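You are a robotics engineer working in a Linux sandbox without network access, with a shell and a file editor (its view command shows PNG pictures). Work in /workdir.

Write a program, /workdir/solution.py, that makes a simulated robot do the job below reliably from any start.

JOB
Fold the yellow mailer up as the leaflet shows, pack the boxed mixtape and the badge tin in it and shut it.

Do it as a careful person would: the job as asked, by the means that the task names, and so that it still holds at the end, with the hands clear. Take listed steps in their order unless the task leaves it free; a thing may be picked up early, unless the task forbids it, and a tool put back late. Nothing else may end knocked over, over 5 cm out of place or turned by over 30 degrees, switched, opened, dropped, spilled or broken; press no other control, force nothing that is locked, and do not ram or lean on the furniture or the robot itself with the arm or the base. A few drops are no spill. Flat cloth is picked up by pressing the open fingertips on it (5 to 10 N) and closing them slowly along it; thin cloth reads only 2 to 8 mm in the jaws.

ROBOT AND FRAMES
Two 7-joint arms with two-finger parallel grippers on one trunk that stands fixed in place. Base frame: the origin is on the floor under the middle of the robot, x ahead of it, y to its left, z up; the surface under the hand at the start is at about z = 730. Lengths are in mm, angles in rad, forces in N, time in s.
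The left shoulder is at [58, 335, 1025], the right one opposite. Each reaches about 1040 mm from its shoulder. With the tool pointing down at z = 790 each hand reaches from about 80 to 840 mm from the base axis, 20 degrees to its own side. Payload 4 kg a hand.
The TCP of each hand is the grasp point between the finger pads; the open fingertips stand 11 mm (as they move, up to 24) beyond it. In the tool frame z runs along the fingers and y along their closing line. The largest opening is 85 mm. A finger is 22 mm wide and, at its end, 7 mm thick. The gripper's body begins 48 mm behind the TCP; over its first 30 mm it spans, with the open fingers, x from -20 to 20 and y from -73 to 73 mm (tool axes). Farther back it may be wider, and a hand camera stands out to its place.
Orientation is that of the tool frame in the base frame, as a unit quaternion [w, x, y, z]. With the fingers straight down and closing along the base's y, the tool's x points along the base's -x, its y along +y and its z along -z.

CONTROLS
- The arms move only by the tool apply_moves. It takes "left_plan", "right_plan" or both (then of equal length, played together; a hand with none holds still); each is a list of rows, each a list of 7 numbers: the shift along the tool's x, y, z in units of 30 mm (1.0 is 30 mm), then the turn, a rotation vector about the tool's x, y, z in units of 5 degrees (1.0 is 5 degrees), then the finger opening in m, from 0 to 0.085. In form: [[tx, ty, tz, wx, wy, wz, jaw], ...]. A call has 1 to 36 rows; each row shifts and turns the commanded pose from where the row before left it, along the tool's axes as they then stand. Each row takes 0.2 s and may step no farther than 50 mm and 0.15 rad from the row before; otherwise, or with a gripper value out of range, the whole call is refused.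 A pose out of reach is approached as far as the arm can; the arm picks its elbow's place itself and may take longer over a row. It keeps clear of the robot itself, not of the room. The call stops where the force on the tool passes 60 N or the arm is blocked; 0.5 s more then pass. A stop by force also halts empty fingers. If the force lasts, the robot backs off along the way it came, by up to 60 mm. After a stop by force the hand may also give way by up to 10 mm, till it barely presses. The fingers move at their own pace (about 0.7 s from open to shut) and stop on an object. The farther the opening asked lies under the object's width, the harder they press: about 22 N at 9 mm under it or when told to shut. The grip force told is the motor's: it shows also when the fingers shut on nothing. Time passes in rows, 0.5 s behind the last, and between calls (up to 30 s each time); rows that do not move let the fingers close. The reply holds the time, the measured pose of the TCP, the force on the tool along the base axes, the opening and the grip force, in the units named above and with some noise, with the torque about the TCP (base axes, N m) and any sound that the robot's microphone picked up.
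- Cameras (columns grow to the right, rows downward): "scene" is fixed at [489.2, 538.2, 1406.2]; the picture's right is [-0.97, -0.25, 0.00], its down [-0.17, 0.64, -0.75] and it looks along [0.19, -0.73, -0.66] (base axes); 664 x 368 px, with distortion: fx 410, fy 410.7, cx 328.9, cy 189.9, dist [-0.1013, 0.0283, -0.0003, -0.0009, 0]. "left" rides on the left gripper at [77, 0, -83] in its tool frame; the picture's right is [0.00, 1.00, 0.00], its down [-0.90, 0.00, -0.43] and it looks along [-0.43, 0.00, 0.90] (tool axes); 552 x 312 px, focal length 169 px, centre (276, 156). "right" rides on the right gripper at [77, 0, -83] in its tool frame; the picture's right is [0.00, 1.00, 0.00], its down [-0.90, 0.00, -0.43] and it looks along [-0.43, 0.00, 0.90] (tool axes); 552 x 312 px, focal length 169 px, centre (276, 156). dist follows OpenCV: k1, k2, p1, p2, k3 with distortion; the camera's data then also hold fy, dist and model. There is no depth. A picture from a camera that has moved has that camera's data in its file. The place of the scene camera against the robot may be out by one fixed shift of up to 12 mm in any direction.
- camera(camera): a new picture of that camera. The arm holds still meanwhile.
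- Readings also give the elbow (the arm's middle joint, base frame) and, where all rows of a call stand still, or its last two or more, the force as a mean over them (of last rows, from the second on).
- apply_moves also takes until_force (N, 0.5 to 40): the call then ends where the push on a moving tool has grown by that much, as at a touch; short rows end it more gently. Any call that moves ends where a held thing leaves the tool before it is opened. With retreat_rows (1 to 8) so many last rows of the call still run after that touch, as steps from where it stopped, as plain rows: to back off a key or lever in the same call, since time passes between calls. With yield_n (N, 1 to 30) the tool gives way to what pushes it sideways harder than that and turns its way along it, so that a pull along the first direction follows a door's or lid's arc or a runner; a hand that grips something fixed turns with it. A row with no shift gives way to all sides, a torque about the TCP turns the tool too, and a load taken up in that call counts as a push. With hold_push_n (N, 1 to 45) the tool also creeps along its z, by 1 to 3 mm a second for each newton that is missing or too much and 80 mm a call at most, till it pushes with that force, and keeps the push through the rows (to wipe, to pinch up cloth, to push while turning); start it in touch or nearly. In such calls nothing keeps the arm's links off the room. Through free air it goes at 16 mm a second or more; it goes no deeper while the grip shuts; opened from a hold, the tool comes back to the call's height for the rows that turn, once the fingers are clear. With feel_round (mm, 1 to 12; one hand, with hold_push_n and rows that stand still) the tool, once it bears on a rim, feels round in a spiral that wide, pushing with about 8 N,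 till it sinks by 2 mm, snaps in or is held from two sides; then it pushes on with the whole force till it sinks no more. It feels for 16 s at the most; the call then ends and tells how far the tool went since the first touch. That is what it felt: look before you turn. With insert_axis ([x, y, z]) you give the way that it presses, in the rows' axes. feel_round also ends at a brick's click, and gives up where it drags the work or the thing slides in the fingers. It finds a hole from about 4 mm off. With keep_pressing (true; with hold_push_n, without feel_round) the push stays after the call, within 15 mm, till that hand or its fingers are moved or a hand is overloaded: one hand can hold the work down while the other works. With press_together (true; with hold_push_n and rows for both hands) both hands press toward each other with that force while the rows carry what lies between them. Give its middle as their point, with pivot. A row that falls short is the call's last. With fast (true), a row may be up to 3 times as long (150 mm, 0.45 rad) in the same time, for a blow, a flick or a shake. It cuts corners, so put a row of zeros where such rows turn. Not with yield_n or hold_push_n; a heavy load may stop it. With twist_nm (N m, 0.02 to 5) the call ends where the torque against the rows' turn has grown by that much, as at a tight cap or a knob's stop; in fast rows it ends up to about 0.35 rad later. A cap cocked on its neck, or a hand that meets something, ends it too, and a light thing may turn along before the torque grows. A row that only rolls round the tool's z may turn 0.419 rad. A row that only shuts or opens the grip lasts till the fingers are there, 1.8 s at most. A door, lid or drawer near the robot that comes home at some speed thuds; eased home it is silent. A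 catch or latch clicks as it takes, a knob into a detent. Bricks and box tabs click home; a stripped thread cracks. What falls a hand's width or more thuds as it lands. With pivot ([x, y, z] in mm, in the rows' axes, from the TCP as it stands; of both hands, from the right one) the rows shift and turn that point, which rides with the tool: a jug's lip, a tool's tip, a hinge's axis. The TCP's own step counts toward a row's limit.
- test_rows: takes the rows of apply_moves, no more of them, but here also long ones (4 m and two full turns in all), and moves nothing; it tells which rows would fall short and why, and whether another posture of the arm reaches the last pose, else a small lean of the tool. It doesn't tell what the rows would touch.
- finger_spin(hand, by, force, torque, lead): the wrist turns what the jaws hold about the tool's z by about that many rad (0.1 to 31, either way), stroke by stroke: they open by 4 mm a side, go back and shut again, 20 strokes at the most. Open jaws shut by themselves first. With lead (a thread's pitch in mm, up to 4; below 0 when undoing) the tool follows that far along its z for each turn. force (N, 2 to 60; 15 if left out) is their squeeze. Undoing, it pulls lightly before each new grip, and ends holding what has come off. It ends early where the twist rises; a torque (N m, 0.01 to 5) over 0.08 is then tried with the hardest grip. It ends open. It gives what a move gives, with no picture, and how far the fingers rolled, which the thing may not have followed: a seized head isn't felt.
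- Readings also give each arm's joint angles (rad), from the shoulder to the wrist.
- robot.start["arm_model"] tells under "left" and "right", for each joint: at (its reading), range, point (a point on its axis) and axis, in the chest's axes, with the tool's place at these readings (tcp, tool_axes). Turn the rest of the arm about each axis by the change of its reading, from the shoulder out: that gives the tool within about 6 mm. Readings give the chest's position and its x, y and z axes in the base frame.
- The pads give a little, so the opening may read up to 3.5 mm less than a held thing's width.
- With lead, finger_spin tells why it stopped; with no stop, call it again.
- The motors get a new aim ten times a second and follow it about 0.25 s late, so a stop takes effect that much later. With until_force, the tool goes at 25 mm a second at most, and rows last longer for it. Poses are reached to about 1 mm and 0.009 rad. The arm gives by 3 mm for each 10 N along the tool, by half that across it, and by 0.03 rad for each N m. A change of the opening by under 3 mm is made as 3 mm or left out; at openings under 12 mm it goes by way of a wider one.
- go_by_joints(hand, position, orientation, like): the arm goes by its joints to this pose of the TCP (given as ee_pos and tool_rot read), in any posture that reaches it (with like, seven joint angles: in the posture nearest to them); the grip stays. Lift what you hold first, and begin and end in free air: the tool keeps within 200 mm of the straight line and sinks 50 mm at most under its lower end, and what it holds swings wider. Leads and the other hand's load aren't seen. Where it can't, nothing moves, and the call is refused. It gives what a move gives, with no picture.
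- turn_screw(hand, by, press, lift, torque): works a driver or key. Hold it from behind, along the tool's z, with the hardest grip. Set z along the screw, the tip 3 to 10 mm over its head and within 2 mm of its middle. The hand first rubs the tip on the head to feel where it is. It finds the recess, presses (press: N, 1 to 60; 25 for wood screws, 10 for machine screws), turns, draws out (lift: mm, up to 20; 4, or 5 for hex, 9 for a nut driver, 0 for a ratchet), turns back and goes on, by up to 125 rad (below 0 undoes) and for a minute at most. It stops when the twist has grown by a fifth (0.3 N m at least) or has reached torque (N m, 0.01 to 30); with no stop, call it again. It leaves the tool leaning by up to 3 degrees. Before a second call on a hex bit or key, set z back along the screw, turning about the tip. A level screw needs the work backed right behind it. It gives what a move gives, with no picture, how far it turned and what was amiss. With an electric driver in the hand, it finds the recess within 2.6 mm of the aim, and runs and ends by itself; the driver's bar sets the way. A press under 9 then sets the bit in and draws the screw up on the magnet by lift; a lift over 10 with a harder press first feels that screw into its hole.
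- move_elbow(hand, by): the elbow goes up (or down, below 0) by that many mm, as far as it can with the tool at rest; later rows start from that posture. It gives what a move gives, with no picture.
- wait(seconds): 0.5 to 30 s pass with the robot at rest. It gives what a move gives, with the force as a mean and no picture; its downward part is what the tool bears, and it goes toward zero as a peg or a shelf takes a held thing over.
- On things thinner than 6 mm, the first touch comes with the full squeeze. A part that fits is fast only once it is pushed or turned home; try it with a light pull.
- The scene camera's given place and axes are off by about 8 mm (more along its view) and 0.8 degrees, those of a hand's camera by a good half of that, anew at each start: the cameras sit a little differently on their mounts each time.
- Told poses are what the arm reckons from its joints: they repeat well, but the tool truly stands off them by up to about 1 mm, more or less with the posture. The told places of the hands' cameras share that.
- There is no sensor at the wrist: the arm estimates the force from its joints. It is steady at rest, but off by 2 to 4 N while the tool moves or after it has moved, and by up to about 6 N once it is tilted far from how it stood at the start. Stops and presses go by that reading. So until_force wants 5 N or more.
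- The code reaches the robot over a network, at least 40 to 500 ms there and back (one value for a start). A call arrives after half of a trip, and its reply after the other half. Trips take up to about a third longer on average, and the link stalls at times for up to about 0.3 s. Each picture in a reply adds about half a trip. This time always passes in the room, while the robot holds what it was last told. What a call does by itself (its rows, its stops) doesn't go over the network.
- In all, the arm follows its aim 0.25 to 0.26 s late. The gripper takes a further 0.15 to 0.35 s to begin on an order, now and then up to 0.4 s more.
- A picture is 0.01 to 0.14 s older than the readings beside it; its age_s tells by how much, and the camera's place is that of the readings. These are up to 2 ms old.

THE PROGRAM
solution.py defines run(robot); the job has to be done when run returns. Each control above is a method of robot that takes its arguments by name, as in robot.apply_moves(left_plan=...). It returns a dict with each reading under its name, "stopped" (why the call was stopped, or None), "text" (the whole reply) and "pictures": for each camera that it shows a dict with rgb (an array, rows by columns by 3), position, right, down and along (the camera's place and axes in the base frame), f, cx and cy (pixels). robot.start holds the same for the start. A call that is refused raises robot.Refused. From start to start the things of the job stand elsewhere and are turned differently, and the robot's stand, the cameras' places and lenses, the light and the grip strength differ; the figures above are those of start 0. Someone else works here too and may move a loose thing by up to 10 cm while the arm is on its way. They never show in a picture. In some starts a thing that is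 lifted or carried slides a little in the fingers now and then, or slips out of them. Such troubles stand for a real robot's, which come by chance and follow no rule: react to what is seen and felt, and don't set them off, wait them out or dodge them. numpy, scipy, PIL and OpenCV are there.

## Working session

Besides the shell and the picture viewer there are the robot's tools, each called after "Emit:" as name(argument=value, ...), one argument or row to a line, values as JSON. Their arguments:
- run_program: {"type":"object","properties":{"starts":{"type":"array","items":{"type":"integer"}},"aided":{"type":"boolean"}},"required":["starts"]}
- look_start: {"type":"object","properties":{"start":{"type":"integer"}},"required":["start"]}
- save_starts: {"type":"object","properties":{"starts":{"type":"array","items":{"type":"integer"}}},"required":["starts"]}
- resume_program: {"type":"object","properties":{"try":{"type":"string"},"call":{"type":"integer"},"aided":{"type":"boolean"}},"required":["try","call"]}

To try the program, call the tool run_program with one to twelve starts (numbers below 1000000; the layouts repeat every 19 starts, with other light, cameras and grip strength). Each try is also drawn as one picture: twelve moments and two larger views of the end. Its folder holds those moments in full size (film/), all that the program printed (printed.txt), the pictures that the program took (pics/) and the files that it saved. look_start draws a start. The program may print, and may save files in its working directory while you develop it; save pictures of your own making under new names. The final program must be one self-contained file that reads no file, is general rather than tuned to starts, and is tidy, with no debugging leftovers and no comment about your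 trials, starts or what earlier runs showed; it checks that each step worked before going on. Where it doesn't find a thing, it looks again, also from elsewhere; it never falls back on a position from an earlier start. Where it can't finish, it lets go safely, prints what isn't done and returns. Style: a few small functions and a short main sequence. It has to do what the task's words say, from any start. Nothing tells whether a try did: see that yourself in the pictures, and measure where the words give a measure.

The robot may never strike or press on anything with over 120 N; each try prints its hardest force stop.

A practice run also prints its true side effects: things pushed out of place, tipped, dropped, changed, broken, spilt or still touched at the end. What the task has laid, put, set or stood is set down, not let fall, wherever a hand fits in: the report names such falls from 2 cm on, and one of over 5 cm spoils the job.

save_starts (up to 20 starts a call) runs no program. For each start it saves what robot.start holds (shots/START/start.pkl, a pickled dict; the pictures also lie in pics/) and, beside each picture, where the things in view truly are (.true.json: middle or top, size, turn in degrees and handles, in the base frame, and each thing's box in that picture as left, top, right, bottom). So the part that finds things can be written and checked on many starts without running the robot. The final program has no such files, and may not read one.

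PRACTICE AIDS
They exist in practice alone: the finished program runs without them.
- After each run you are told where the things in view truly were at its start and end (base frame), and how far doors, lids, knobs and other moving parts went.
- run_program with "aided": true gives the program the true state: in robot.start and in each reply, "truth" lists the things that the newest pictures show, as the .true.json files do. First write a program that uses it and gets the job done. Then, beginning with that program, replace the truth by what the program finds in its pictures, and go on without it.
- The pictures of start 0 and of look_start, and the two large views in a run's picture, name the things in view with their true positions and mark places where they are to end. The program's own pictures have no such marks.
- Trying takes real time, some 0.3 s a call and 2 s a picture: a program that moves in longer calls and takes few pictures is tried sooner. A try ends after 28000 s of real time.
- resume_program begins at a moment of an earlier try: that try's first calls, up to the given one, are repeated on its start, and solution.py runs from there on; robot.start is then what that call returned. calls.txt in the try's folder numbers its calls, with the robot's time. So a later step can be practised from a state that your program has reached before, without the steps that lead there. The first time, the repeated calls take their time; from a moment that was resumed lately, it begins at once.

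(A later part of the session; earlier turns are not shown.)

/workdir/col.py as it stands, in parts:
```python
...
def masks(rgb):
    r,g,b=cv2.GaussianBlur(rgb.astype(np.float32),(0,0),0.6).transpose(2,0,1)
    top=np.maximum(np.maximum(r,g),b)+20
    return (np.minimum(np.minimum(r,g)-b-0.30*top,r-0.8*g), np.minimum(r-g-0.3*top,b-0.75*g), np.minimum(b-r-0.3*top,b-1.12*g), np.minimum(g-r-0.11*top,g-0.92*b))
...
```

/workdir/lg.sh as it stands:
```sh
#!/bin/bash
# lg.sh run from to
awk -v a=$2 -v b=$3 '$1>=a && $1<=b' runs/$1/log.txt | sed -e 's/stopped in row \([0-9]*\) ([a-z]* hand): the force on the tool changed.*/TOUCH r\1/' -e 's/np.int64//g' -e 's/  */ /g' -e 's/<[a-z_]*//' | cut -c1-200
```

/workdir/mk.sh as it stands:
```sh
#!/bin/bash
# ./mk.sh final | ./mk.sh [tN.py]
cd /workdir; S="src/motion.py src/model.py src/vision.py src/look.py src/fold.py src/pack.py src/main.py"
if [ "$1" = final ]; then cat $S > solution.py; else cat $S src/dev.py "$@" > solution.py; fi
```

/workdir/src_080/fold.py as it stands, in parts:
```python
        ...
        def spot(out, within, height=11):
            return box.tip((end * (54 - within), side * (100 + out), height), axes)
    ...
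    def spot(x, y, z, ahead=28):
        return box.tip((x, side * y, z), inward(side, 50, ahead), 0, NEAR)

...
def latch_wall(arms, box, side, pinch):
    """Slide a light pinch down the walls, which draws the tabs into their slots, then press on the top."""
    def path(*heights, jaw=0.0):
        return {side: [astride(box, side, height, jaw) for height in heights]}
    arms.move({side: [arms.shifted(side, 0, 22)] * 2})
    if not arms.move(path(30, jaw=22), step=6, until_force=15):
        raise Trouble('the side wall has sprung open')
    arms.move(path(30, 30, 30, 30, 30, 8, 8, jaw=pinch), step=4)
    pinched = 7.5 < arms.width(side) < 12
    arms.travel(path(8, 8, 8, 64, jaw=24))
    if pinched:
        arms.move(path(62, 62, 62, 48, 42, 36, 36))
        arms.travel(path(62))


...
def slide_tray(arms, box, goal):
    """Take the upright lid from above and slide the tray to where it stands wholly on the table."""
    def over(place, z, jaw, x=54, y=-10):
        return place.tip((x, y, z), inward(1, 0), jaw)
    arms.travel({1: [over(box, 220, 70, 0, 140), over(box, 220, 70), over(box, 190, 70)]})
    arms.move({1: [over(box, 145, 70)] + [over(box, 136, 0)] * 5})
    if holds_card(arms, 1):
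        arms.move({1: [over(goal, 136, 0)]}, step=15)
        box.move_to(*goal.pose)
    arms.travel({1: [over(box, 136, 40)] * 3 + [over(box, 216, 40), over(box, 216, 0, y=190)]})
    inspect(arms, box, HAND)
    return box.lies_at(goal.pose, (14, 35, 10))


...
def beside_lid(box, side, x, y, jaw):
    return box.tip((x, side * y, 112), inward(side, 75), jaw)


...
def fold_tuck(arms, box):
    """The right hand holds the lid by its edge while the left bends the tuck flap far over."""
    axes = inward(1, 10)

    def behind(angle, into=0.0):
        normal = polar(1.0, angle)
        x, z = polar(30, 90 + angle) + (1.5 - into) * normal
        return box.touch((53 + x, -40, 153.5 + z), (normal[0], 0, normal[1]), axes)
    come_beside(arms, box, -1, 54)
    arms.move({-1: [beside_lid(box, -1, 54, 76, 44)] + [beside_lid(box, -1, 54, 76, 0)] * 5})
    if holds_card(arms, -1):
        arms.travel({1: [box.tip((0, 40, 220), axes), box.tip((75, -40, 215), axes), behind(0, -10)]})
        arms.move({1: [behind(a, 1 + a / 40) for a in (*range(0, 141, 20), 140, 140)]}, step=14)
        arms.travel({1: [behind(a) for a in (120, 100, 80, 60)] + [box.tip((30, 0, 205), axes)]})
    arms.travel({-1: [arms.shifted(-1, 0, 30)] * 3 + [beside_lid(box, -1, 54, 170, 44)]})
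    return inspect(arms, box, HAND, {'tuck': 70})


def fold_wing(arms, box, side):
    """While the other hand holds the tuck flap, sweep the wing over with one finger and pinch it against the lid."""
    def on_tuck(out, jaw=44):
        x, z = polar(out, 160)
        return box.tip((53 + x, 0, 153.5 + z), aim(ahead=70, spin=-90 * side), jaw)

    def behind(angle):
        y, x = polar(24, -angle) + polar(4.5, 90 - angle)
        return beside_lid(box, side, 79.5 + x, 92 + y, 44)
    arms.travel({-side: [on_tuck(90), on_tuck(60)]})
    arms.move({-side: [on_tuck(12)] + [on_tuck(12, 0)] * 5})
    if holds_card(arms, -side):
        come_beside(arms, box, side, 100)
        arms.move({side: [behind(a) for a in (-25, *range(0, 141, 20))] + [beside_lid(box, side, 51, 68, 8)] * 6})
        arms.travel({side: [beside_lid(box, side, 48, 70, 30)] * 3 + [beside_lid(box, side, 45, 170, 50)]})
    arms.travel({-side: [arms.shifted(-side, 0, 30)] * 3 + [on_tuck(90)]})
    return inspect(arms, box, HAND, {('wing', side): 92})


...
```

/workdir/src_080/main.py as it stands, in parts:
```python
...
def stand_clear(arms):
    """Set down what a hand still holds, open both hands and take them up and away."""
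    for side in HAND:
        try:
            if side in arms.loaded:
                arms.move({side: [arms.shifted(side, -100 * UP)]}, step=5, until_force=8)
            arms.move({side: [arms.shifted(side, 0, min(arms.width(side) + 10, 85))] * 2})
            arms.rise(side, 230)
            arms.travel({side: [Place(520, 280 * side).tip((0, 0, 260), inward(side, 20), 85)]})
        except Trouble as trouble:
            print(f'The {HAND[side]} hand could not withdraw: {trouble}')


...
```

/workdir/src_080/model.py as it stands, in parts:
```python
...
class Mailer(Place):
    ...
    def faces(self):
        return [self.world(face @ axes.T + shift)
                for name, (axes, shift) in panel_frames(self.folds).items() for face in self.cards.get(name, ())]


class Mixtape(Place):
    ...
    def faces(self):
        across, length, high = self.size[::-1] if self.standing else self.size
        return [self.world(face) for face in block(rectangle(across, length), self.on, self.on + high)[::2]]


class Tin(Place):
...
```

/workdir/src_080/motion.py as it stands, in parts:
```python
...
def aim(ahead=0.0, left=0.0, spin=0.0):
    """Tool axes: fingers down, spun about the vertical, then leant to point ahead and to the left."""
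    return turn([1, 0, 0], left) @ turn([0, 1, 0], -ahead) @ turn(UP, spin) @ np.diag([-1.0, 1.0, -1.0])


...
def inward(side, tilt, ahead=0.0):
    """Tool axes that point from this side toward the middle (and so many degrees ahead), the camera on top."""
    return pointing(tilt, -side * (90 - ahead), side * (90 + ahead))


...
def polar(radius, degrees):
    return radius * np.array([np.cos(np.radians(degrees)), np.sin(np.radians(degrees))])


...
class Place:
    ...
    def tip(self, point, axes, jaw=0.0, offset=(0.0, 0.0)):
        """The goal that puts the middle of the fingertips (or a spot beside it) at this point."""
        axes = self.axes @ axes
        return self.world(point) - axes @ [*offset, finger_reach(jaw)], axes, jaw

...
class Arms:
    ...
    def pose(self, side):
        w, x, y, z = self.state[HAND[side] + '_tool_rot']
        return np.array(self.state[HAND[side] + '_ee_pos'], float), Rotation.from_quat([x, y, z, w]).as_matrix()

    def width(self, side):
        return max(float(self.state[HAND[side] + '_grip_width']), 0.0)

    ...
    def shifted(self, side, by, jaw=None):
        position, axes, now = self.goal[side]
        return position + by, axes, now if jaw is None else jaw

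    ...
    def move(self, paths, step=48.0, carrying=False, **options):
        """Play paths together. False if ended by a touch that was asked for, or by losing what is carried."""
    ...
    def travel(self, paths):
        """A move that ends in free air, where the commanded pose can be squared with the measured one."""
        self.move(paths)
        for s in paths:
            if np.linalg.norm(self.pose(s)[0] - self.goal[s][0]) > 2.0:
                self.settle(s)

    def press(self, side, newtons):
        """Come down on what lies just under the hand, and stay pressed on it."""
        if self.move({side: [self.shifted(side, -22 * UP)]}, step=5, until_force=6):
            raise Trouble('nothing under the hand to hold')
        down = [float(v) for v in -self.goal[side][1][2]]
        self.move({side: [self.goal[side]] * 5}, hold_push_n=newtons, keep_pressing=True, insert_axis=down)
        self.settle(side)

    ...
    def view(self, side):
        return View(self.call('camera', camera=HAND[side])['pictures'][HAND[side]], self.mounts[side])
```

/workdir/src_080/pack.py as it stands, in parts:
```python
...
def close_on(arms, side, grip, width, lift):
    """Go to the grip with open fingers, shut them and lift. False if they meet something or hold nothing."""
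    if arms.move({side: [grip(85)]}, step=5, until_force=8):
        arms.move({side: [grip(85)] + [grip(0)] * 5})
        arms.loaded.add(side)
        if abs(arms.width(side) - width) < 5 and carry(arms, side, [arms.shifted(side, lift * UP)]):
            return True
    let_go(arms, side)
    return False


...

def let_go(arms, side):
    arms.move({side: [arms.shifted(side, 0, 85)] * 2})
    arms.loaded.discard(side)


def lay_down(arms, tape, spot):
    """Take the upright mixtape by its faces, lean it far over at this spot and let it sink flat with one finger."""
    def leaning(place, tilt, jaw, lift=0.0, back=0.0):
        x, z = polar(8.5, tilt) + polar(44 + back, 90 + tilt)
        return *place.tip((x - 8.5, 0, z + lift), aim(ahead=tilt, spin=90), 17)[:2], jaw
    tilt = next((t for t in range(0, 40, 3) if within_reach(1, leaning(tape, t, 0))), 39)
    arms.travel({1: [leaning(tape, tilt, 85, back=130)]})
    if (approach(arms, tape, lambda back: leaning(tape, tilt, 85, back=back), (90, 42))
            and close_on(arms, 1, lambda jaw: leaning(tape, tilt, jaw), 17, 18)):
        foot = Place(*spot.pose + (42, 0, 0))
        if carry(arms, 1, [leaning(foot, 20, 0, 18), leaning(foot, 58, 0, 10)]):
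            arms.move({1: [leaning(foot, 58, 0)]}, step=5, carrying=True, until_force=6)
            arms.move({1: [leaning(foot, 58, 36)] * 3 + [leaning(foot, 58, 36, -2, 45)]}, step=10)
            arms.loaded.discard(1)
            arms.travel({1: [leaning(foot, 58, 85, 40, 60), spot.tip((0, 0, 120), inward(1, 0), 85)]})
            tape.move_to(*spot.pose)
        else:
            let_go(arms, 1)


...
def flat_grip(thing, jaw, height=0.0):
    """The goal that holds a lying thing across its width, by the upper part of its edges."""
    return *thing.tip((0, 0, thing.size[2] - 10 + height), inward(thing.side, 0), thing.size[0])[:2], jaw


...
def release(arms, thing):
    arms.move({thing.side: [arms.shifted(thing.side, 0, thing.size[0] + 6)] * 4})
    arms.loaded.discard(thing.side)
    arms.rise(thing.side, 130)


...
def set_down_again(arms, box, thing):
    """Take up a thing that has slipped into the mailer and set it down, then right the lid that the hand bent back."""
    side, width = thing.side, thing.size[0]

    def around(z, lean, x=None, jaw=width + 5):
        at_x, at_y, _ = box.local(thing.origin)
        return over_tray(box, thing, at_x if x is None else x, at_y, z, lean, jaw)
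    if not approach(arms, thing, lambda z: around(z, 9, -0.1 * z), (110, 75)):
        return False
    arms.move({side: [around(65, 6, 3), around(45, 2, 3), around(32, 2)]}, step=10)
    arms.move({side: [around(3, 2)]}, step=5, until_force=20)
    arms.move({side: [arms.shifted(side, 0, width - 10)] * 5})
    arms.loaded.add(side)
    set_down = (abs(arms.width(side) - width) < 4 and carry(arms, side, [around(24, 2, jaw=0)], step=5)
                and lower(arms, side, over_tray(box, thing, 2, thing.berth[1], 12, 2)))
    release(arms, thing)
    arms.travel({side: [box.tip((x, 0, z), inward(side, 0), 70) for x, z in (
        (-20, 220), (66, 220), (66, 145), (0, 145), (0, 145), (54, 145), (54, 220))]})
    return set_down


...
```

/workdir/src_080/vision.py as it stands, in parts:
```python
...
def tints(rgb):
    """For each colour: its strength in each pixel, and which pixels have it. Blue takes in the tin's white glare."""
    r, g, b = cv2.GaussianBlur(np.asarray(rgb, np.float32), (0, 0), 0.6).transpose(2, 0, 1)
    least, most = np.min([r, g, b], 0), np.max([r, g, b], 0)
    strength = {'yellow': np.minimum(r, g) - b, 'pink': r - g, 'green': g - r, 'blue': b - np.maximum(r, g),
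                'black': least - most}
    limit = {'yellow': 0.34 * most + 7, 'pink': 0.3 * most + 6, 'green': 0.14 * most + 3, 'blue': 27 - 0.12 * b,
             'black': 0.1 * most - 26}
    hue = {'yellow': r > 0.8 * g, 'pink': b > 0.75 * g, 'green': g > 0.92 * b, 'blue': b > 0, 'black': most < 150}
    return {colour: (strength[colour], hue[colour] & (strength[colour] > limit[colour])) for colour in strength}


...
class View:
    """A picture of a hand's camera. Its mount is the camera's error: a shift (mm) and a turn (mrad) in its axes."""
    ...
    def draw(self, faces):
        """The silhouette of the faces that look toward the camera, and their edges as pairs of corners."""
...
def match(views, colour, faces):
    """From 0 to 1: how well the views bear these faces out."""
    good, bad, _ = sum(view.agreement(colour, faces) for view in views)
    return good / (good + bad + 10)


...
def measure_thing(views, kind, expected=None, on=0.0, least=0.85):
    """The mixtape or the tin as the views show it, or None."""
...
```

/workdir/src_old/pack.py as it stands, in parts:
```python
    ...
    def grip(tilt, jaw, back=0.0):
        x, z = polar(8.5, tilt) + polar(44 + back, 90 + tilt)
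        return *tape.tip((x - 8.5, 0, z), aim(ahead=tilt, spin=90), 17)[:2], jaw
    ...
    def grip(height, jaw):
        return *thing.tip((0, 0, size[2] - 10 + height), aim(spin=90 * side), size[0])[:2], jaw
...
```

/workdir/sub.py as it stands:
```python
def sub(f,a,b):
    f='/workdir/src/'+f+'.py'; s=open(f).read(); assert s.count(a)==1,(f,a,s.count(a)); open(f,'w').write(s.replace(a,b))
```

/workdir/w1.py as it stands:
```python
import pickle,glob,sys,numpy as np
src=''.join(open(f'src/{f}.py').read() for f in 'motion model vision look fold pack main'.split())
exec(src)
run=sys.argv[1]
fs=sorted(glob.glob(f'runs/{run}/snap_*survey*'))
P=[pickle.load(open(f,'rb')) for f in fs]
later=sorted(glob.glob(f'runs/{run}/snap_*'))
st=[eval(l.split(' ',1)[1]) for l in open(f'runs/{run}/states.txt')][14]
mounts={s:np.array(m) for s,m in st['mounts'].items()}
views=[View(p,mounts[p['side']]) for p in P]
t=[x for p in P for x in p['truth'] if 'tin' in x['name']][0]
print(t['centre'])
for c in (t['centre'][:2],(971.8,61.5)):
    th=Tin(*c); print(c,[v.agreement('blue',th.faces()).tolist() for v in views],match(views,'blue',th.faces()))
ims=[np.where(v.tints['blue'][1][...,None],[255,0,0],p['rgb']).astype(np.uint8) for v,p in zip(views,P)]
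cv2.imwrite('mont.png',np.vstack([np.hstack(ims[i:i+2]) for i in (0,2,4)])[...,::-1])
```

```bash
cd /workdir; cat sub.py; python - <<'E'
from sub import sub
sub('vision',"""    return {colour: (strength[colour], hue[colour] & (strength[colour] > limit[colour])) for colour in strength}
""","""    masks = {colour: hue[colour] & (strength[colour] > limit[colour]) for colour in strength}
    count, patches = cv2.connectedComponents(masks['blue'].astype(np.uint8))
    masks['blue'] &= (np.bincount(patches[strength['blue'] > 13], minlength=count) > 4)[patches]
    return {colour: (strength[colour], masks[colour]) for colour in strength}
""")
sub('vision',"Blue takes in the tin's white glare.","Blue takes in white glare that adjoins it.")
sub('motion','''    def press(self, side, newtons):''','''    def grip(self, side, jaw):
        """Set the opening in a row of its own, which lasts till the fingers are there."""
        self.move({side: [self.shifted(side, 0, jaw)] * 3})

    def press(self, side, newtons):''')
sub('fold',"""    arms.move({side: [arms.shifted(side, 0, 22)] * 2})
""","""    arms.grip(side, 22)
""")
sub('fold',"""    arms.travel(path(8, 8, 8, 64, jaw=24))
    if pinched:
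        arms.move(path(62, 62, 62, 48, 42, 36, 36))
""","""    arms.grip(side, 24)
    arms.travel(path(64, jaw=24))
    arms.grip(side, 0)
    if pinched:
        arms.move(path(62, 48, 42, 36, 36))
""")
sub('fold',"""    arms.move({1: [over(box, 145, 70)] + [over(box, 136, 0)] * 5})
""","""    arms.move({1: [over(box, 144, 70)]})
    arms.grip(1, 0)
""")
sub('fold',"""    arms.travel({1: [over(box, 136, 40)] * 3 + [over(box, 216, 40), over(box, 216, 0, y=190)]})
""","""    arms.grip(1, 40)
    arms.travel({1: [over(box, 216, 40), over(box, 216, 0, y=190)]})
""")
sub('fold',"""    arms.move({-1: [beside_lid(box, -1, 54, 76, 44)] + [beside_lid(box, -1, 54, 76, 0)] * 5})
""","""    arms.move({-1: [beside_lid(box, -1, 54, 78, 44)]})
    arms.grip(-1, 0)
""")
sub('fold',"""    arms.travel({-1: [arms.shifted(-1, 0, 30)] * 3 + [beside_lid(box, -1, 54, 170, 44)]})
""","""    arms.grip(-1, 30)
    arms.travel({-1: [beside_lid(box, -1, 54, 170, 44)]})
""")
sub('fold',"""    def on_tuck(out, jaw=44):
        x, z = polar(out, 160)
        return box.tip((53 + x, 0, 153.5 + z), aim(ahead=70, spin=-90 * side), jaw)
""","""    def on_tuck(out):
        x, z = polar(out, 160)
        return box.tip((53 + x, 0, 153.5 + z), aim(ahead=70, spin=-90 * side), 44)
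""")
sub('fold',"""    arms.move({-side: [on_tuck(12)] + [on_tuck(12, 0)] * 5})
""","""    arms.move({-side: [on_tuck(14)]})
    arms.grip(-side, 0)
""")
sub('fold',"""        arms.travel({side: [beside_lid(box, side, 48, 70, 30)] * 3 + [beside_lid(box, side, 45, 170, 50)]})
    arms.travel({-side: [arms.shifted(-side, 0, 30)] * 3 + [on_tuck(90)]})
""","""        arms.grip(side, 30)
        arms.travel({side: [beside_lid(box, side, 48, 70, 30), beside_lid(box, side, 45, 170, 50)]})
    arms.grip(-side, 30)
    arms.travel({-side: [on_tuck(90)]})
""")
sub('pack',"""        arms.move({side: [grip(85)] + [grip(0)] * 5})
""","""        arms.grip(side, 0)
""")
sub('pack',"""def let_go(arms, side):
    arms.move({side: [arms.shifted(side, 0, 85)] * 2})
    arms.loaded.discard(side)
""","""def let_go(arms, side, jaw=85.0):
    arms.grip(side, jaw)
    arms.loaded.discard(side)
""")
sub('pack',"""            arms.move({1: [leaning(foot, 58, 36)] * 3 + [leaning(foot, 58, 36, -2, 45)]}, step=10)
            arms.loaded.discard(1)
""","""            let_go(arms, 1, 36)
            arms.move({1: [leaning(foot, 58, 36), leaning(foot, 58, 36, -2, 45)]}, step=10)
""")
sub('pack',"""    arms.move({thing.side: [arms.shifted(thing.side, 0, thing.size[0] + 6)] * 4})
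    arms.loaded.discard(thing.side)
""","""    let_go(arms, thing.side, thing.size[0] + 6)
""")
sub('pack',"""    arms.move({side: [arms.shifted(side, 0, width - 10)] * 5})
""","""    arms.grip(side, width - 10)
""")
sub('main',"""            arms.move({side: [arms.shifted(side, 0, min(arms.width(side) + 10, 85))] * 2})
""","""            let_go(arms, side, min(arms.width(side) + 10, 85))
""")
E
grep -n "grip(" src/*.py | head -40; python w1.py 080_start316; python -c "
import numpy as np
f=lambda j: np.sqrt(57.5 ** 2 - (j / 2 - 5.5) ** 2) - 33.0
print(f(0),f(44),f(70),f(30),f(8))"; ./lg.sh 080_start220 17 22
```

```text
def sub(f,a,b):
    f='/workdir/src/'+f+'.py'; s=open(f).read(); assert s.count(a)==1,(f,a,s.count(a)); open(f,'w').write(s.replace(a,b))
src/fold.py:176:    arms.grip(side, 22)
src/fold.py:181:    arms.grip(side, 24)
src/fold.py:183:    arms.grip(side, 0)
src/fold.py:211:    arms.grip(1, 0)
src/fold.py:215:    arms.grip(1, 40)
src/fold.py:259:    arms.grip(-1, 0)
src/fold.py:264:    arms.grip(-1, 30)
src/fold.py:280:    arms.grip(-side, 0)
src/fold.py:284:        arms.grip(side, 30)
src/fold.py:286:    arms.grip(-side, 30)
src/motion.py:180:    def grip(self, side, jaw):
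src/pack.py:24:    if arms.move({side: [grip(85)]}, step=5, until_force=8):
src/pack.py:25:        arms.grip(side, 0)
src/pack.py:42:    arms.grip(side, jaw)
src/pack.py:81:def flat_grip(thing, jaw, height=0.0):
src/pack.py:86:def can_grip(box, thing):
src/pack.py:89:    return within_reach(thing.side, flat_grip(thing, 0, 30)) and (x > 155 or thing.side * y > 240)
src/pack.py:95:    return (approach(arms, thing, lambda height: flat_grip(thing, 85, height), (90, 24))
src/pack.py:96:            and close_on(arms, thing.side, lambda jaw: flat_grip(thing, jaw), thing.size[0], 15))
src/pack.py:173:    arms.grip(side, width - 10)
src/pack.py:225:        elif not can_grip(box, thing):
[786.0, -362.0, 740.0]
[786.0, -362.0] [[198, 34, 5], [154, 12, 0], [91, 23, 4], [0, 0, 620], [0, 0, 0], [444, 140, 44]] 0.8019891500904159
(971.8, 61.5) [[0, 0, 50], [0, 0, 52], [0, 0, 230], [0, 0, 173], [0, 0, 364], [0, 0, 348]] 0.0
24.23635208501674 22.081757415681643 16.355850717012267 23.7097875150313 24.480431452799657
17 22s close_on l z58 w85.3 F[0 0 0] r z205 w0.0 F[3 4 3] 
18 25s close_on l z44 w17.3 F[0 0 0] r z205 w0.0 F[3 4 3] 
19 26s close_on l z62 w16.7 F[-1 0 -3] r z205 w0.0 F[3 4 3] 
20 29s lay_down l z41 w16.7 F[-1 1 -2] r z205 w0.0 F[1 4 4] 
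21 30s lay_down l z31 w16.7 F[ 0 0 -2] r z205 w0.0 F[1 4 4] 
22 33s lay_down l z54 w35.9 F[ 1 -1 -2] r z205 w0.0 F[2 3 4] 
```

```bash
cd /workdir; python - <<'E'
from sub import sub
sub('pack','''def close_on(arms, side, grip, width, lift):
    """Go to the grip with open fingers, shut them and lift. False if they meet something or hold nothing."""
    if arms.move({side: [grip(85)]}, step=5, until_force=8):''','''def close_on(arms, side, goal, width, lift):
    """Go to the goal with open fingers, shut them and lift. False if they meet something or hold nothing."""
    if arms.move({side: [goal]}, step=5, until_force=8):''')
sub('pack',"close_on(arms, 1, lambda jaw: leaning(tape, tilt, jaw), 17, 18)","close_on(arms, 1, leaning(tape, tilt, 85), 17, 18)")
sub('pack','''def flat_grip(thing, jaw, height=0.0):
    """The goal that holds a lying thing across its width, by the upper part of its edges."""
    return *thing.tip((0, 0, thing.size[2] - 10 + height), inward(thing.side, 0), thing.size[0])[:2], jaw''','''def flat_grip(thing, height=0.0):
    """The goal from which the open fingers take a lying thing across its width, by the upper part of its edges."""
    return *thing.tip((0, 0, thing.size[2] - 10 + height), inward(thing.side, 0), thing.size[0])[:2], 85''')
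sub('pack',"flat_grip(thing, 0, 30)","flat_grip(thing, 30)")
sub('pack',"lambda height: flat_grip(thing, 85, height)","lambda height: flat_grip(thing, height)")
sub('pack',"lambda jaw: flat_grip(thing, jaw)","flat_grip(thing)")
E
cat > w3.py <<'E'
import pickle,glob,sys,numpy as np
from multiprocessing import Pool
def load(d):
    g={}; exec(''.join(open(f'{d}/{f}.py').read() for f in 'motion model vision'.split()),g); return g
G=[load('src_080'),load('src')]
def one(f):
    p=pickle.load(open(f,'rb'))
    if not p.get('truth') or 'mount' not in p: return None
    t=[x for x in p['truth'] if 'tin' in x['name']]
    c=np.array(t[0]['centre']) if t else None
    out=[]
    for g in G:
        v=g['View'](p,p['mount']); on=3. if 'look_in' in f else 0.
        r=g['measure_thing']([v],g['Tin'],None,on)
        out.append(None if r is None else round(float(np.linalg.norm(r.pose[:2]-c[:2])),1) if t else 999)
    return f,bool(t),out
fs=[f for r in ('065','066','07?','080') for f in glob.glob(f'runs/{r}_*/snap_*') if any(k in f for k in('find','approach','look_in'))]
with Pool(2) as P: R=[o for o in P.map(one,fs,8) if o]
print(len(R))
for f,t,o in sorted(R):
    if o[0]!=o[1] or (o[1] or 0)>4: print(f,t,o)
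for k in (0,1): print(sum(o[k] is not None for f,t,o in R), np.percentile([o[k] for f,t,o in R if o[k] is not None],[50,90,99]))
E
time python w3.py
```

```text
301
runs/065_start310/snap_014_l_approach-lay_down.pkl True [543.6, None]
runs/078_start301/snap_042_r_approach-set_down_again.pkl True [1.7, None]
runs/078_start301/snap_044_r_approach-set_down_again.pkl True [1.7, None]
runs/080_start312/snap_136_l_look_in-seat.pkl True [377.7, None]
runs/080_start312/snap_147_r_find-pack.pkl True [4.6, 4.6]
runs/080_start312/snap_149_r_approach-take_flat.pkl True [4.2, 4.2]
runs/080_start312/snap_151_r_approach-take_flat.pkl True [4.8, 4.8]
runs/080_start314/snap_162_r_approach-take_flat.pkl True [4.9, 4.9]
runs/080_start317/snap_170_r_look_in-seat.pkl True [0.8, 0.7]
runs/080_start321/snap_016_l_approach-lay_down.pkl True [589.4, None]
runs/080_start321/snap_161_r_look_in-seat.pkl True [7.3, 7.3]
runs/080_start321/snap_163_r_look_in-seat.pkl True [8.5, 8.5]
runs/080_start321/snap_180_r_look_in-seat.pkl True [5.9, 5.9]
runs/080_start321/snap_182_r_look_in-seat.pkl True [7.7, 7.7]
114 [  1.7     3.97  522.033]
109 [1.7   3.42  7.668]
real	0m8.631s
user	0m13.491s
sys	0m2.803s
```

```bash
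cd /workdir; cat > w4.py <<'E'
import pickle,sys,numpy as np
exec(''.join(open(f'src/{f}.py').read() for f in 'motion model vision'.split()))
ims=[]
for f in sys.argv[1:]:
    p=pickle.load(open(f,'rb')); v=View(p,p['mount']); im=np.array(p['rgb']); st=v.tints['blue'][0]
    t=[x for x in p['truth'] if 'tin' in x['name']][0]; c=t['centre']; m=v.draw(Tin(c[0],c[1],on=c[2]-740).faces())[0]>0
    print(f,c,t.get('tilt'),m.sum(),np.percentile(st[m],[50,80,95,100]) if m.sum() else '')
    ims.append(im)
while len(ims)%2: ims.append(0*ims[0])
cv2.imwrite('mont.png',np.vstack([np.hstack(ims[i:i+2]) for i in range(0,len(ims),2)])[...,::-1])
E
python w4.py runs/078_start301/snap_042_r_approach-set_down_again.pkl runs/078_start301/snap_044_r_approach-set_down_again.pkl runs/080_start321/snap_161_r_look_in-seat.pkl runs/080_start321/snap_163_r_look_in-seat.pkl runs/080_start312/snap_151_r_approach-take_flat.pkl runs/065_start303/snap_160_r_find-pack.pkl; ./lg.sh 080_start321 146 200
```

```text
runs/078_start301/snap_042_r_approach-set_down_again.pkl [559.0, -56.0, 743.0] 180 1239 [-5.39398193e-02  4.27246094e-04  1.36454773e-01  7.13073730e-01]
runs/078_start301/snap_044_r_approach-set_down_again.pkl [559.0, -55.0, 743.0] 180 1665 [4.14025879 4.85758057 5.2471283  6.29084778]
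runs/080_start321/snap_161_r_look_in-seat.pkl [611.0, -300.0, 740.0] 0 341 [62.70150757 81.37379456 88.74448395 90.80870056]
runs/080_start321/snap_163_r_look_in-seat.pkl [611.0, -300.0, 740.0] 0 274 [56.41717911 76.09025574 84.95887146 88.23931885]
runs/080_start312/snap_151_r_approach-take_flat.pkl [664.0, -338.0, 740.0] 0 2410 [48.93748856 63.29494934 69.61177826 72.31214142]
runs/065_start303/snap_160_r_find-pack.pkl [671.0, -379.0, 740.0] 0 635 [ 0.05470276  3.88633423 19.19292908 35.31729126]
146 317s find l z63 w50.0 F[-2 1 35] r z220 w85.1 F[1 2 0] 
147 THING find badge tin (array([ 642.3, -359.1, 0. ]), False, '0.98') ('true', [643.0, -361.0, 740.0], 7.0, 0)
148 318s approach l z63 w50.0 F[ 0 0 35] r z112 w85.1 F[0 0 2] 
149 THING approach badge tin (array([ 642.5, -360.3, 0. ]), False, '0.99') ('true', [643.0, -361.0, 740.0], 7.0, 0)
150 320s approach l z63 w50.0 F[ 0 0 35] r z46 w85.1 F[ 0 1 -2] 
151 THING approach badge tin (array([ 642.5, -360.1, 0. ]), False, '0.98') ('true', [643.0, -361.0, 740.0], 7.0, 0)
152 322s close_on l z63 w50.0 F[ 0 0 35] r z21 w85.1 F[ 1 1 -1] 
153 325s close_on l z63 w50.0 F[ 0 0 35] r z11 w49.6 F[2 2 1] 
154 326s close_on l z63 w50.0 F[ 0 0 35] r z25 w49.6 F[1 0 0] 
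155 328s put_in l z63 w50.0 F[-1 0 35] r z42 w36.3 F[1 1 0] stopped in row 8 (right hand): the held thing left the tool; the commanded pose is now the measured one 
156 330s release l z63 w50.0 F[ 0 0 35] r z45 w56.2 F[2 2 1] 
157 332s release l z63 w50.0 F[ 0 0 35] r z110 w56.2 F[1 1 1] 
158 333s inspect l z63 w50.0 F[-1 2 36] r z205 w0.0 F[ 1 -1 -2] 
159 BOX inspect [555.1 0.2 0.2] moved [-0.2 -0.4 0. ] m0.999 err [-2.2 0. 0.1] 
160 335s look_in l z63 w50.0 F[ 0 -1 35] r z180 w85.1 F[0 2 1] 
161 THING look_in badge tin (array([ 609.6, -292.9, 0. ]), False, '0.96') ('true', [611.0, -300.0, 740.0], 10.0, 0)
162 337s look_in l z63 w50.0 F[ 0 0 35] r z179 w85.1 F[2 1 1] 
163 THING look_in badge tin (array([ 609.3, -291.6, 0. ]), False, '0.91') ('true', [611.0, -300.0, 740.0], 10.0, 0)
163 THING look_in badge tin (array([ 609.7, -292.6, 0. ]), False, '0.95') ('true', [611.0, -300.0, 740.0], 10.0, 0)
164 338s find l z63 w50.0 F[-1 0 35] r z199 w85.1 F[ 2 2 -1] 
165 341s find l z63 w50.0 F[ 0 0 35] r z220 w85.1 F[1 2 1] 
166 THING find badge tin (array([ 610.8, -300. , 0. ]), False, '0.99') ('true', [611.0, -300.0, 740.0], 10.0, 0)
167 344s approach l z63 w50.0 F[ 0 0 35] r z110 w85.1 F[0 0 0] 
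168 THING approach badge tin (array([ 610.9, -299.1, 0. ]), False, '0.99') ('true', [611.0, -300.0, 740.0], 10.0, 0)
169 345s approach l z63 w50.0 F[ 0 1 35] r z44 w85.1 F[2 3 1] 
170 THING approach badge tin (array([ 610.7, -299.4, 0. ]), False, '0.98') ('true', [611.0, -300.0, 740.0], 10.0, 0)
171 347s close_on l z63 w50.0 F[ 0 0 35] r z21 w85.1 F[1 0 1] 
172 350s close_on l z63 w50.0 F[ 0 0 35] r z10 w49.6 F[1 0 3] 
173 351s close_on l z63 w50.0 F[-1 0 35] r z25 w49.6 F[ 0 0 -1] 
174 353s put_in l z63 w50.0 F[ 0 0 35] r z71 w10.0 F[2 1 0] stopped in row 7 (right hand): the held thing left the tool; the commanded pose is now the measured one 
175 355s release l z63 w50.0 F[-1 0 35] r z76 w56.2 F[ 2 2 -1] 
176 356s release l z63 w50.0 F[-1 0 35] r z111 w56.2 F[2 2 0] 
177 358s inspect l z63 w50.0 F[ 0 0 35] r z205 w0.0 F[ 1 -1 -1] 
178 BOX inspect [554.8 0.4 0. ] moved [-0.3 0.2 -0.1] m0.999 err [-2.5 0.2 -0.1] 
179 360s look_in l z63 w50.0 F[ 0 0 35] r z180 w84.7 F[2 1 0] 
180 THING look_in badge tin (array([ 565.3, -294.1, 0. ]), False, '0.94') ('true', [565.0, -300.0, 740.0], 10.0, 0)
181 361s look_in l z63 w50.0 F[-2 0 35] r z179 w84.7 F[2 1 1] 
182 THING look_in badge tin (array([ 565.3, -292.3, 0. ]), False, '0.91') ('true', [565.0, -300.0, 740.0], 10.0, 0)
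182 THING look_in badge tin (array([ 565.2, -293.5, 0. ]), False, '0.93') ('true', [565.0, -300.0, 740.0], 10.0, 0)
183 362s find l z63 w50.0 F[-2 1 35] r z200 w84.7 F[1 1 0] 
184 364s find l z63 w50.0 F[-1 1 35] r z220 w84.7 F[1 2 1] 
185 THING find badge tin (array([ 565.3, -299.4, 0. ]), False, '0.98') ('true', [565.0, -300.0, 740.0], 10.0, 0)
186 366s approach l z63 w50.0 F[-1 1 35] r z111 w84.7 F[0 1 0] 
187 THING approach badge tin (array([ 565. , -298.8, 0. ]), False, '0.99') ('true', [565.0, -300.0, 740.0], 10.0, 0)
188 367s approach l z63 w50.0 F[-1 1 35] r z45 w84.7 F[1 2 0] 
189 THING approach badge tin (array([ 564.7, -299.2, 0. ]), False, '0.98') ('true', [565.0, -300.0, 740.0], 10.0, 0)
190 369s close_on l z63 w50.0 F[-1 1 35] r z21 w84.7 F[0 1 1] 
191 372s close_on l z63 w50.0 F[-2 1 35] r z11 w49.6 F[2 2 2] 
192 373s close_on l z63 w50.0 F[-2 1 35] r z26 w49.6 F[ 1 2 -2] 
193 377s put_in l z63 w50.0 F[-2 1 35] r z57 w49.6 F[ 1 1 -1] 
194 379s lower l z63 w50.0 F[-2 1 35] r z18 w49.6 F[1 1 0] 
195 380s put_in l z63 w50.0 F[-1 1 35] r z18 w49.6 F[ 1 0 -1] 
196 382s release l z63 w50.0 F[-2 1 35] r z20 w55.9 F[-1 0 -1] 
197 383s release l z63 w50.0 F[-1 1 35] r z111 w56.2 F[ 2 1 -1] 
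198 385s inspect l z63 w50.0 F[-1 1 35] r z206 w0.0 F[ 1 0 -1] 
199 BOX inspect [555.1 0.3 0.1] moved [ 0.3 -0.2 0.1] m0.999 err [-2.3 0.3 0.3] 
200 387s look_in l z63 w50.0 F[-1 1 35] r z181 w85.1 F[0 2 0] 
```

View /workdir/mont.png

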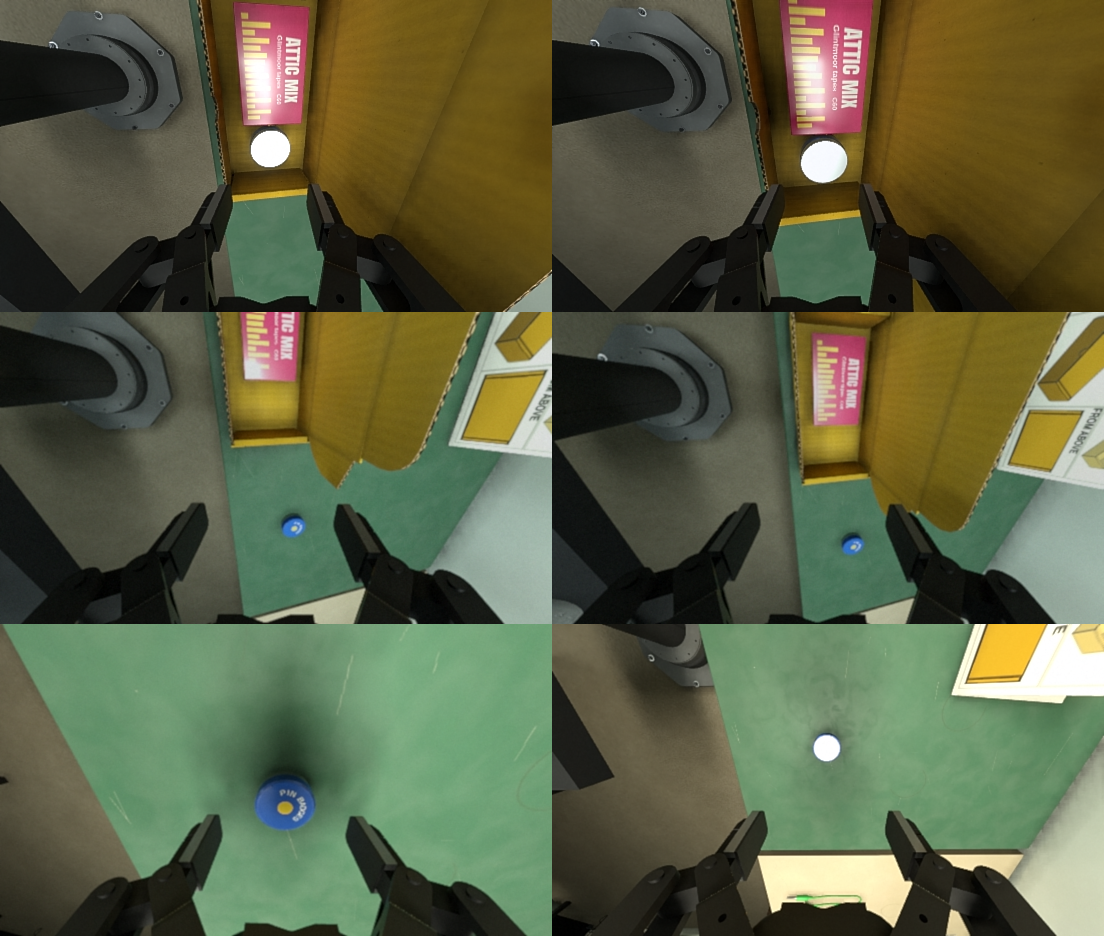

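```bash
cd /workdir; cp src_080/vision.py src/vision.py; python - <<'E'
from sub import sub
sub('vision','''    """The thing in each of its postures, set on each patch of its colour. Glare may cut a patch in two."""
    mask = view.tints[kind.colour][1].astype(np.uint8)
    masks = [cv2.morphologyEx(mask, cv2.MORPH_CLOSE, np.ones((size, size))) for size in (3, 25)]
''','''    """The thing in each of its postures, set on each patch with some of its deep colour. Glare may cut one in two."""
    strength, mask = view.tints[kind.colour]
    masks = [cv2.morphologyEx(np.uint8(mask), cv2.MORPH_CLOSE, np.ones((size, size))) for size in (3, 25)]
''')
sub('vision',"""        if 400 < spot[0] < 1000 and abs(spot[1]) < 540:
""","""        if 400 < spot[0] < 1000 and abs(spot[1]) < 540 and np.sum(strength[y:y + high, x:x + wide] > 13) > 4:
""")
E
python w3.py; cat > w5.py <<'E'
import pickle,glob,sys,numpy as np
from multiprocessing import Pool
exec(''.join(open(f'src/{f}.py').read() for f in 'motion model vision'.split()))
def one(d):
    P=[pickle.load(open(f,'rb')) for f in sorted(glob.glob(f'{d}/snap_*survey*'))]
    if not P or not P[0].get('truth'): return None
    st=[eval(l.split(' ',1)[1]) for l in open(f'{d}/states.txt')][14]
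    mounts={s:np.array(m) for s,m in st['mounts'].items()}
    views=[View(p,mounts[p['side']]) for p in P]; o=[d]
    for kind in (Mixtape,Tin):
        c=[x for p in P for x in p['truth'] if kind.name in x['name']][0]['centre']
        r=measure_thing(views,kind,least=0.3)
        o.append((c[:2],r and (round(float(np.linalg.norm(r.pose[:2]-c[:2])),1),round(float(match(views,kind.colour,r.faces())),2))))
    return o
with Pool(2) as P:
    for o in P.map(one,sorted(glob.glob('runs/065_*')+glob.glob('runs/080_*'))): print(o)
E
python w5.py
```

```text
301
runs/065_start310/snap_014_l_approach-lay_down.pkl True [543.6, None]
runs/078_start301/snap_042_r_approach-set_down_again.pkl True [1.7, None]
runs/078_start301/snap_044_r_approach-set_down_again.pkl True [1.7, None]
runs/080_start312/snap_136_l_look_in-seat.pkl True [377.7, None]
runs/080_start312/snap_147_r_find-pack.pkl True [4.6, 4.6]
runs/080_start312/snap_149_r_approach-take_flat.pkl True [4.2, 4.2]
runs/080_start312/snap_151_r_approach-take_flat.pkl True [4.8, 4.8]
runs/080_start314/snap_162_r_approach-take_flat.pkl True [4.9, 4.9]
runs/080_start321/snap_016_l_approach-lay_down.pkl True [589.4, None]
runs/080_start321/snap_161_r_look_in-seat.pkl True [7.3, 7.3]
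runs/080_start321/snap_163_r_look_in-seat.pkl True [8.5, 8.5]
runs/080_start321/snap_180_r_look_in-seat.pkl True [5.9, 5.9]
runs/080_start321/snap_182_r_look_in-seat.pkl True [7.7, 7.7]
114 [  1.7     3.97  522.033]
109 [1.7   3.42  7.668]
['runs/065_start220', ([692.0, 231.0], (0.6, 1.0)), ([694.0, -392.0], (1.9, 0.95))]
['runs/065_start222', ([741.0, 224.0], (1.4, 1.0)), ([744.0, -261.0], (1.6, 0.88))]
['runs/065_start301', ([764.0, 164.0], (2.5, 1.0)), ([759.0, -337.0], (2.9, 0.9))]
['runs/065_start302', ([747.0, 249.0], (2.1, 0.97)), ([643.0, -361.0], (2.7, 0.94))]
['runs/065_start303', ([604.0, 289.0], (0.8, 1.0)), ([822.0, -286.0], (1.9, 0.93))]
['runs/065_start304', ([807.0, 185.0], (2.7, 1.0)), ([719.0, -309.0], (3.5, 0.94))]
['runs/065_start305', ([864.0, 165.0], (1.6, 1.0)), ([657.0, -257.0], (1.7, 0.94))]
['runs/065_start306', ([813.0, 123.0], (2.1, 1.0)), ([763.0, -424.0], (3.9, 0.89))]
['runs/065_start307', ([691.0, 276.0], (1.1, 1.0)), ([747.0, -341.0], (2.0, 0.86))]
['runs/065_start308', ([876.0, 204.0], (3.0, 1.0)), ([735.0, -231.0], (1.4, 0.95))]
['runs/065_start309', ([705.0, 257.0], (2.8, 1.0)), ([773.0, -296.0], (2.5, 0.91))]
['runs/065_start310', ([788.0, 279.0], (2.4, 1.0)), ([688.0, -223.0], (1.3, 0.94))]
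['runs/080_start220', ([692.0, 231.0], (0.7, 1.0)), ([694.0, -392.0], (2.0, 0.95))]
['runs/080_start308', ([876.0, 204.0], (3.0, 1.0)), ([735.0, -231.0], (1.3, 0.94))]
['runs/080_start311', ([701.0, 240.0], (3.4, 1.0)), ([713.0, -391.0], (2.4, 0.95))]
['runs/080_start312', ([728.0, 287.0], (1.5, 1.0)), ([664.0, -338.0], (2.9, 0.97))]
['runs/080_start313', ([720.0, 364.0], (0.8, 0.99)), ([741.0, -243.0], (0.4, 0.89))]
['runs/080_start314', ([690.0, 230.0], (1.2, 1.0)), ([811.0, -270.0], (1.5, 0.9))]
['runs/080_start315', ([692.0, 231.0], (0.8, 1.0)), ([694.0, -392.0], (1.6, 0.94))]
['runs/080_start316', ([788.0, 155.0], (0.9, 1.0)), ([786.0, -362.0], (2.6, 0.86))]
['runs/080_start317', ([741.0, 224.0], (0.7, 1.0)), ([744.0, -261.0], (1.3, 0.91))]
['runs/080_start318', ([754.0, 142.0], (1.4, 1.0)), ([696.0, -424.0], (2.5, 0.98))]
['runs/080_start319', ([755.0, 283.0], (2.0, 1.0)), ([788.0, -279.0], (2.7, 0.92))]
['runs/080_start321', ([747.0, 249.0], (1.1, 0.99)), ([643.0, -361.0], (2.2, 0.93))]
```

```bash
cd /workdir; ./mk.sh; python -c "import solution"; cp -r src src_081
```

```text
(no output)
```

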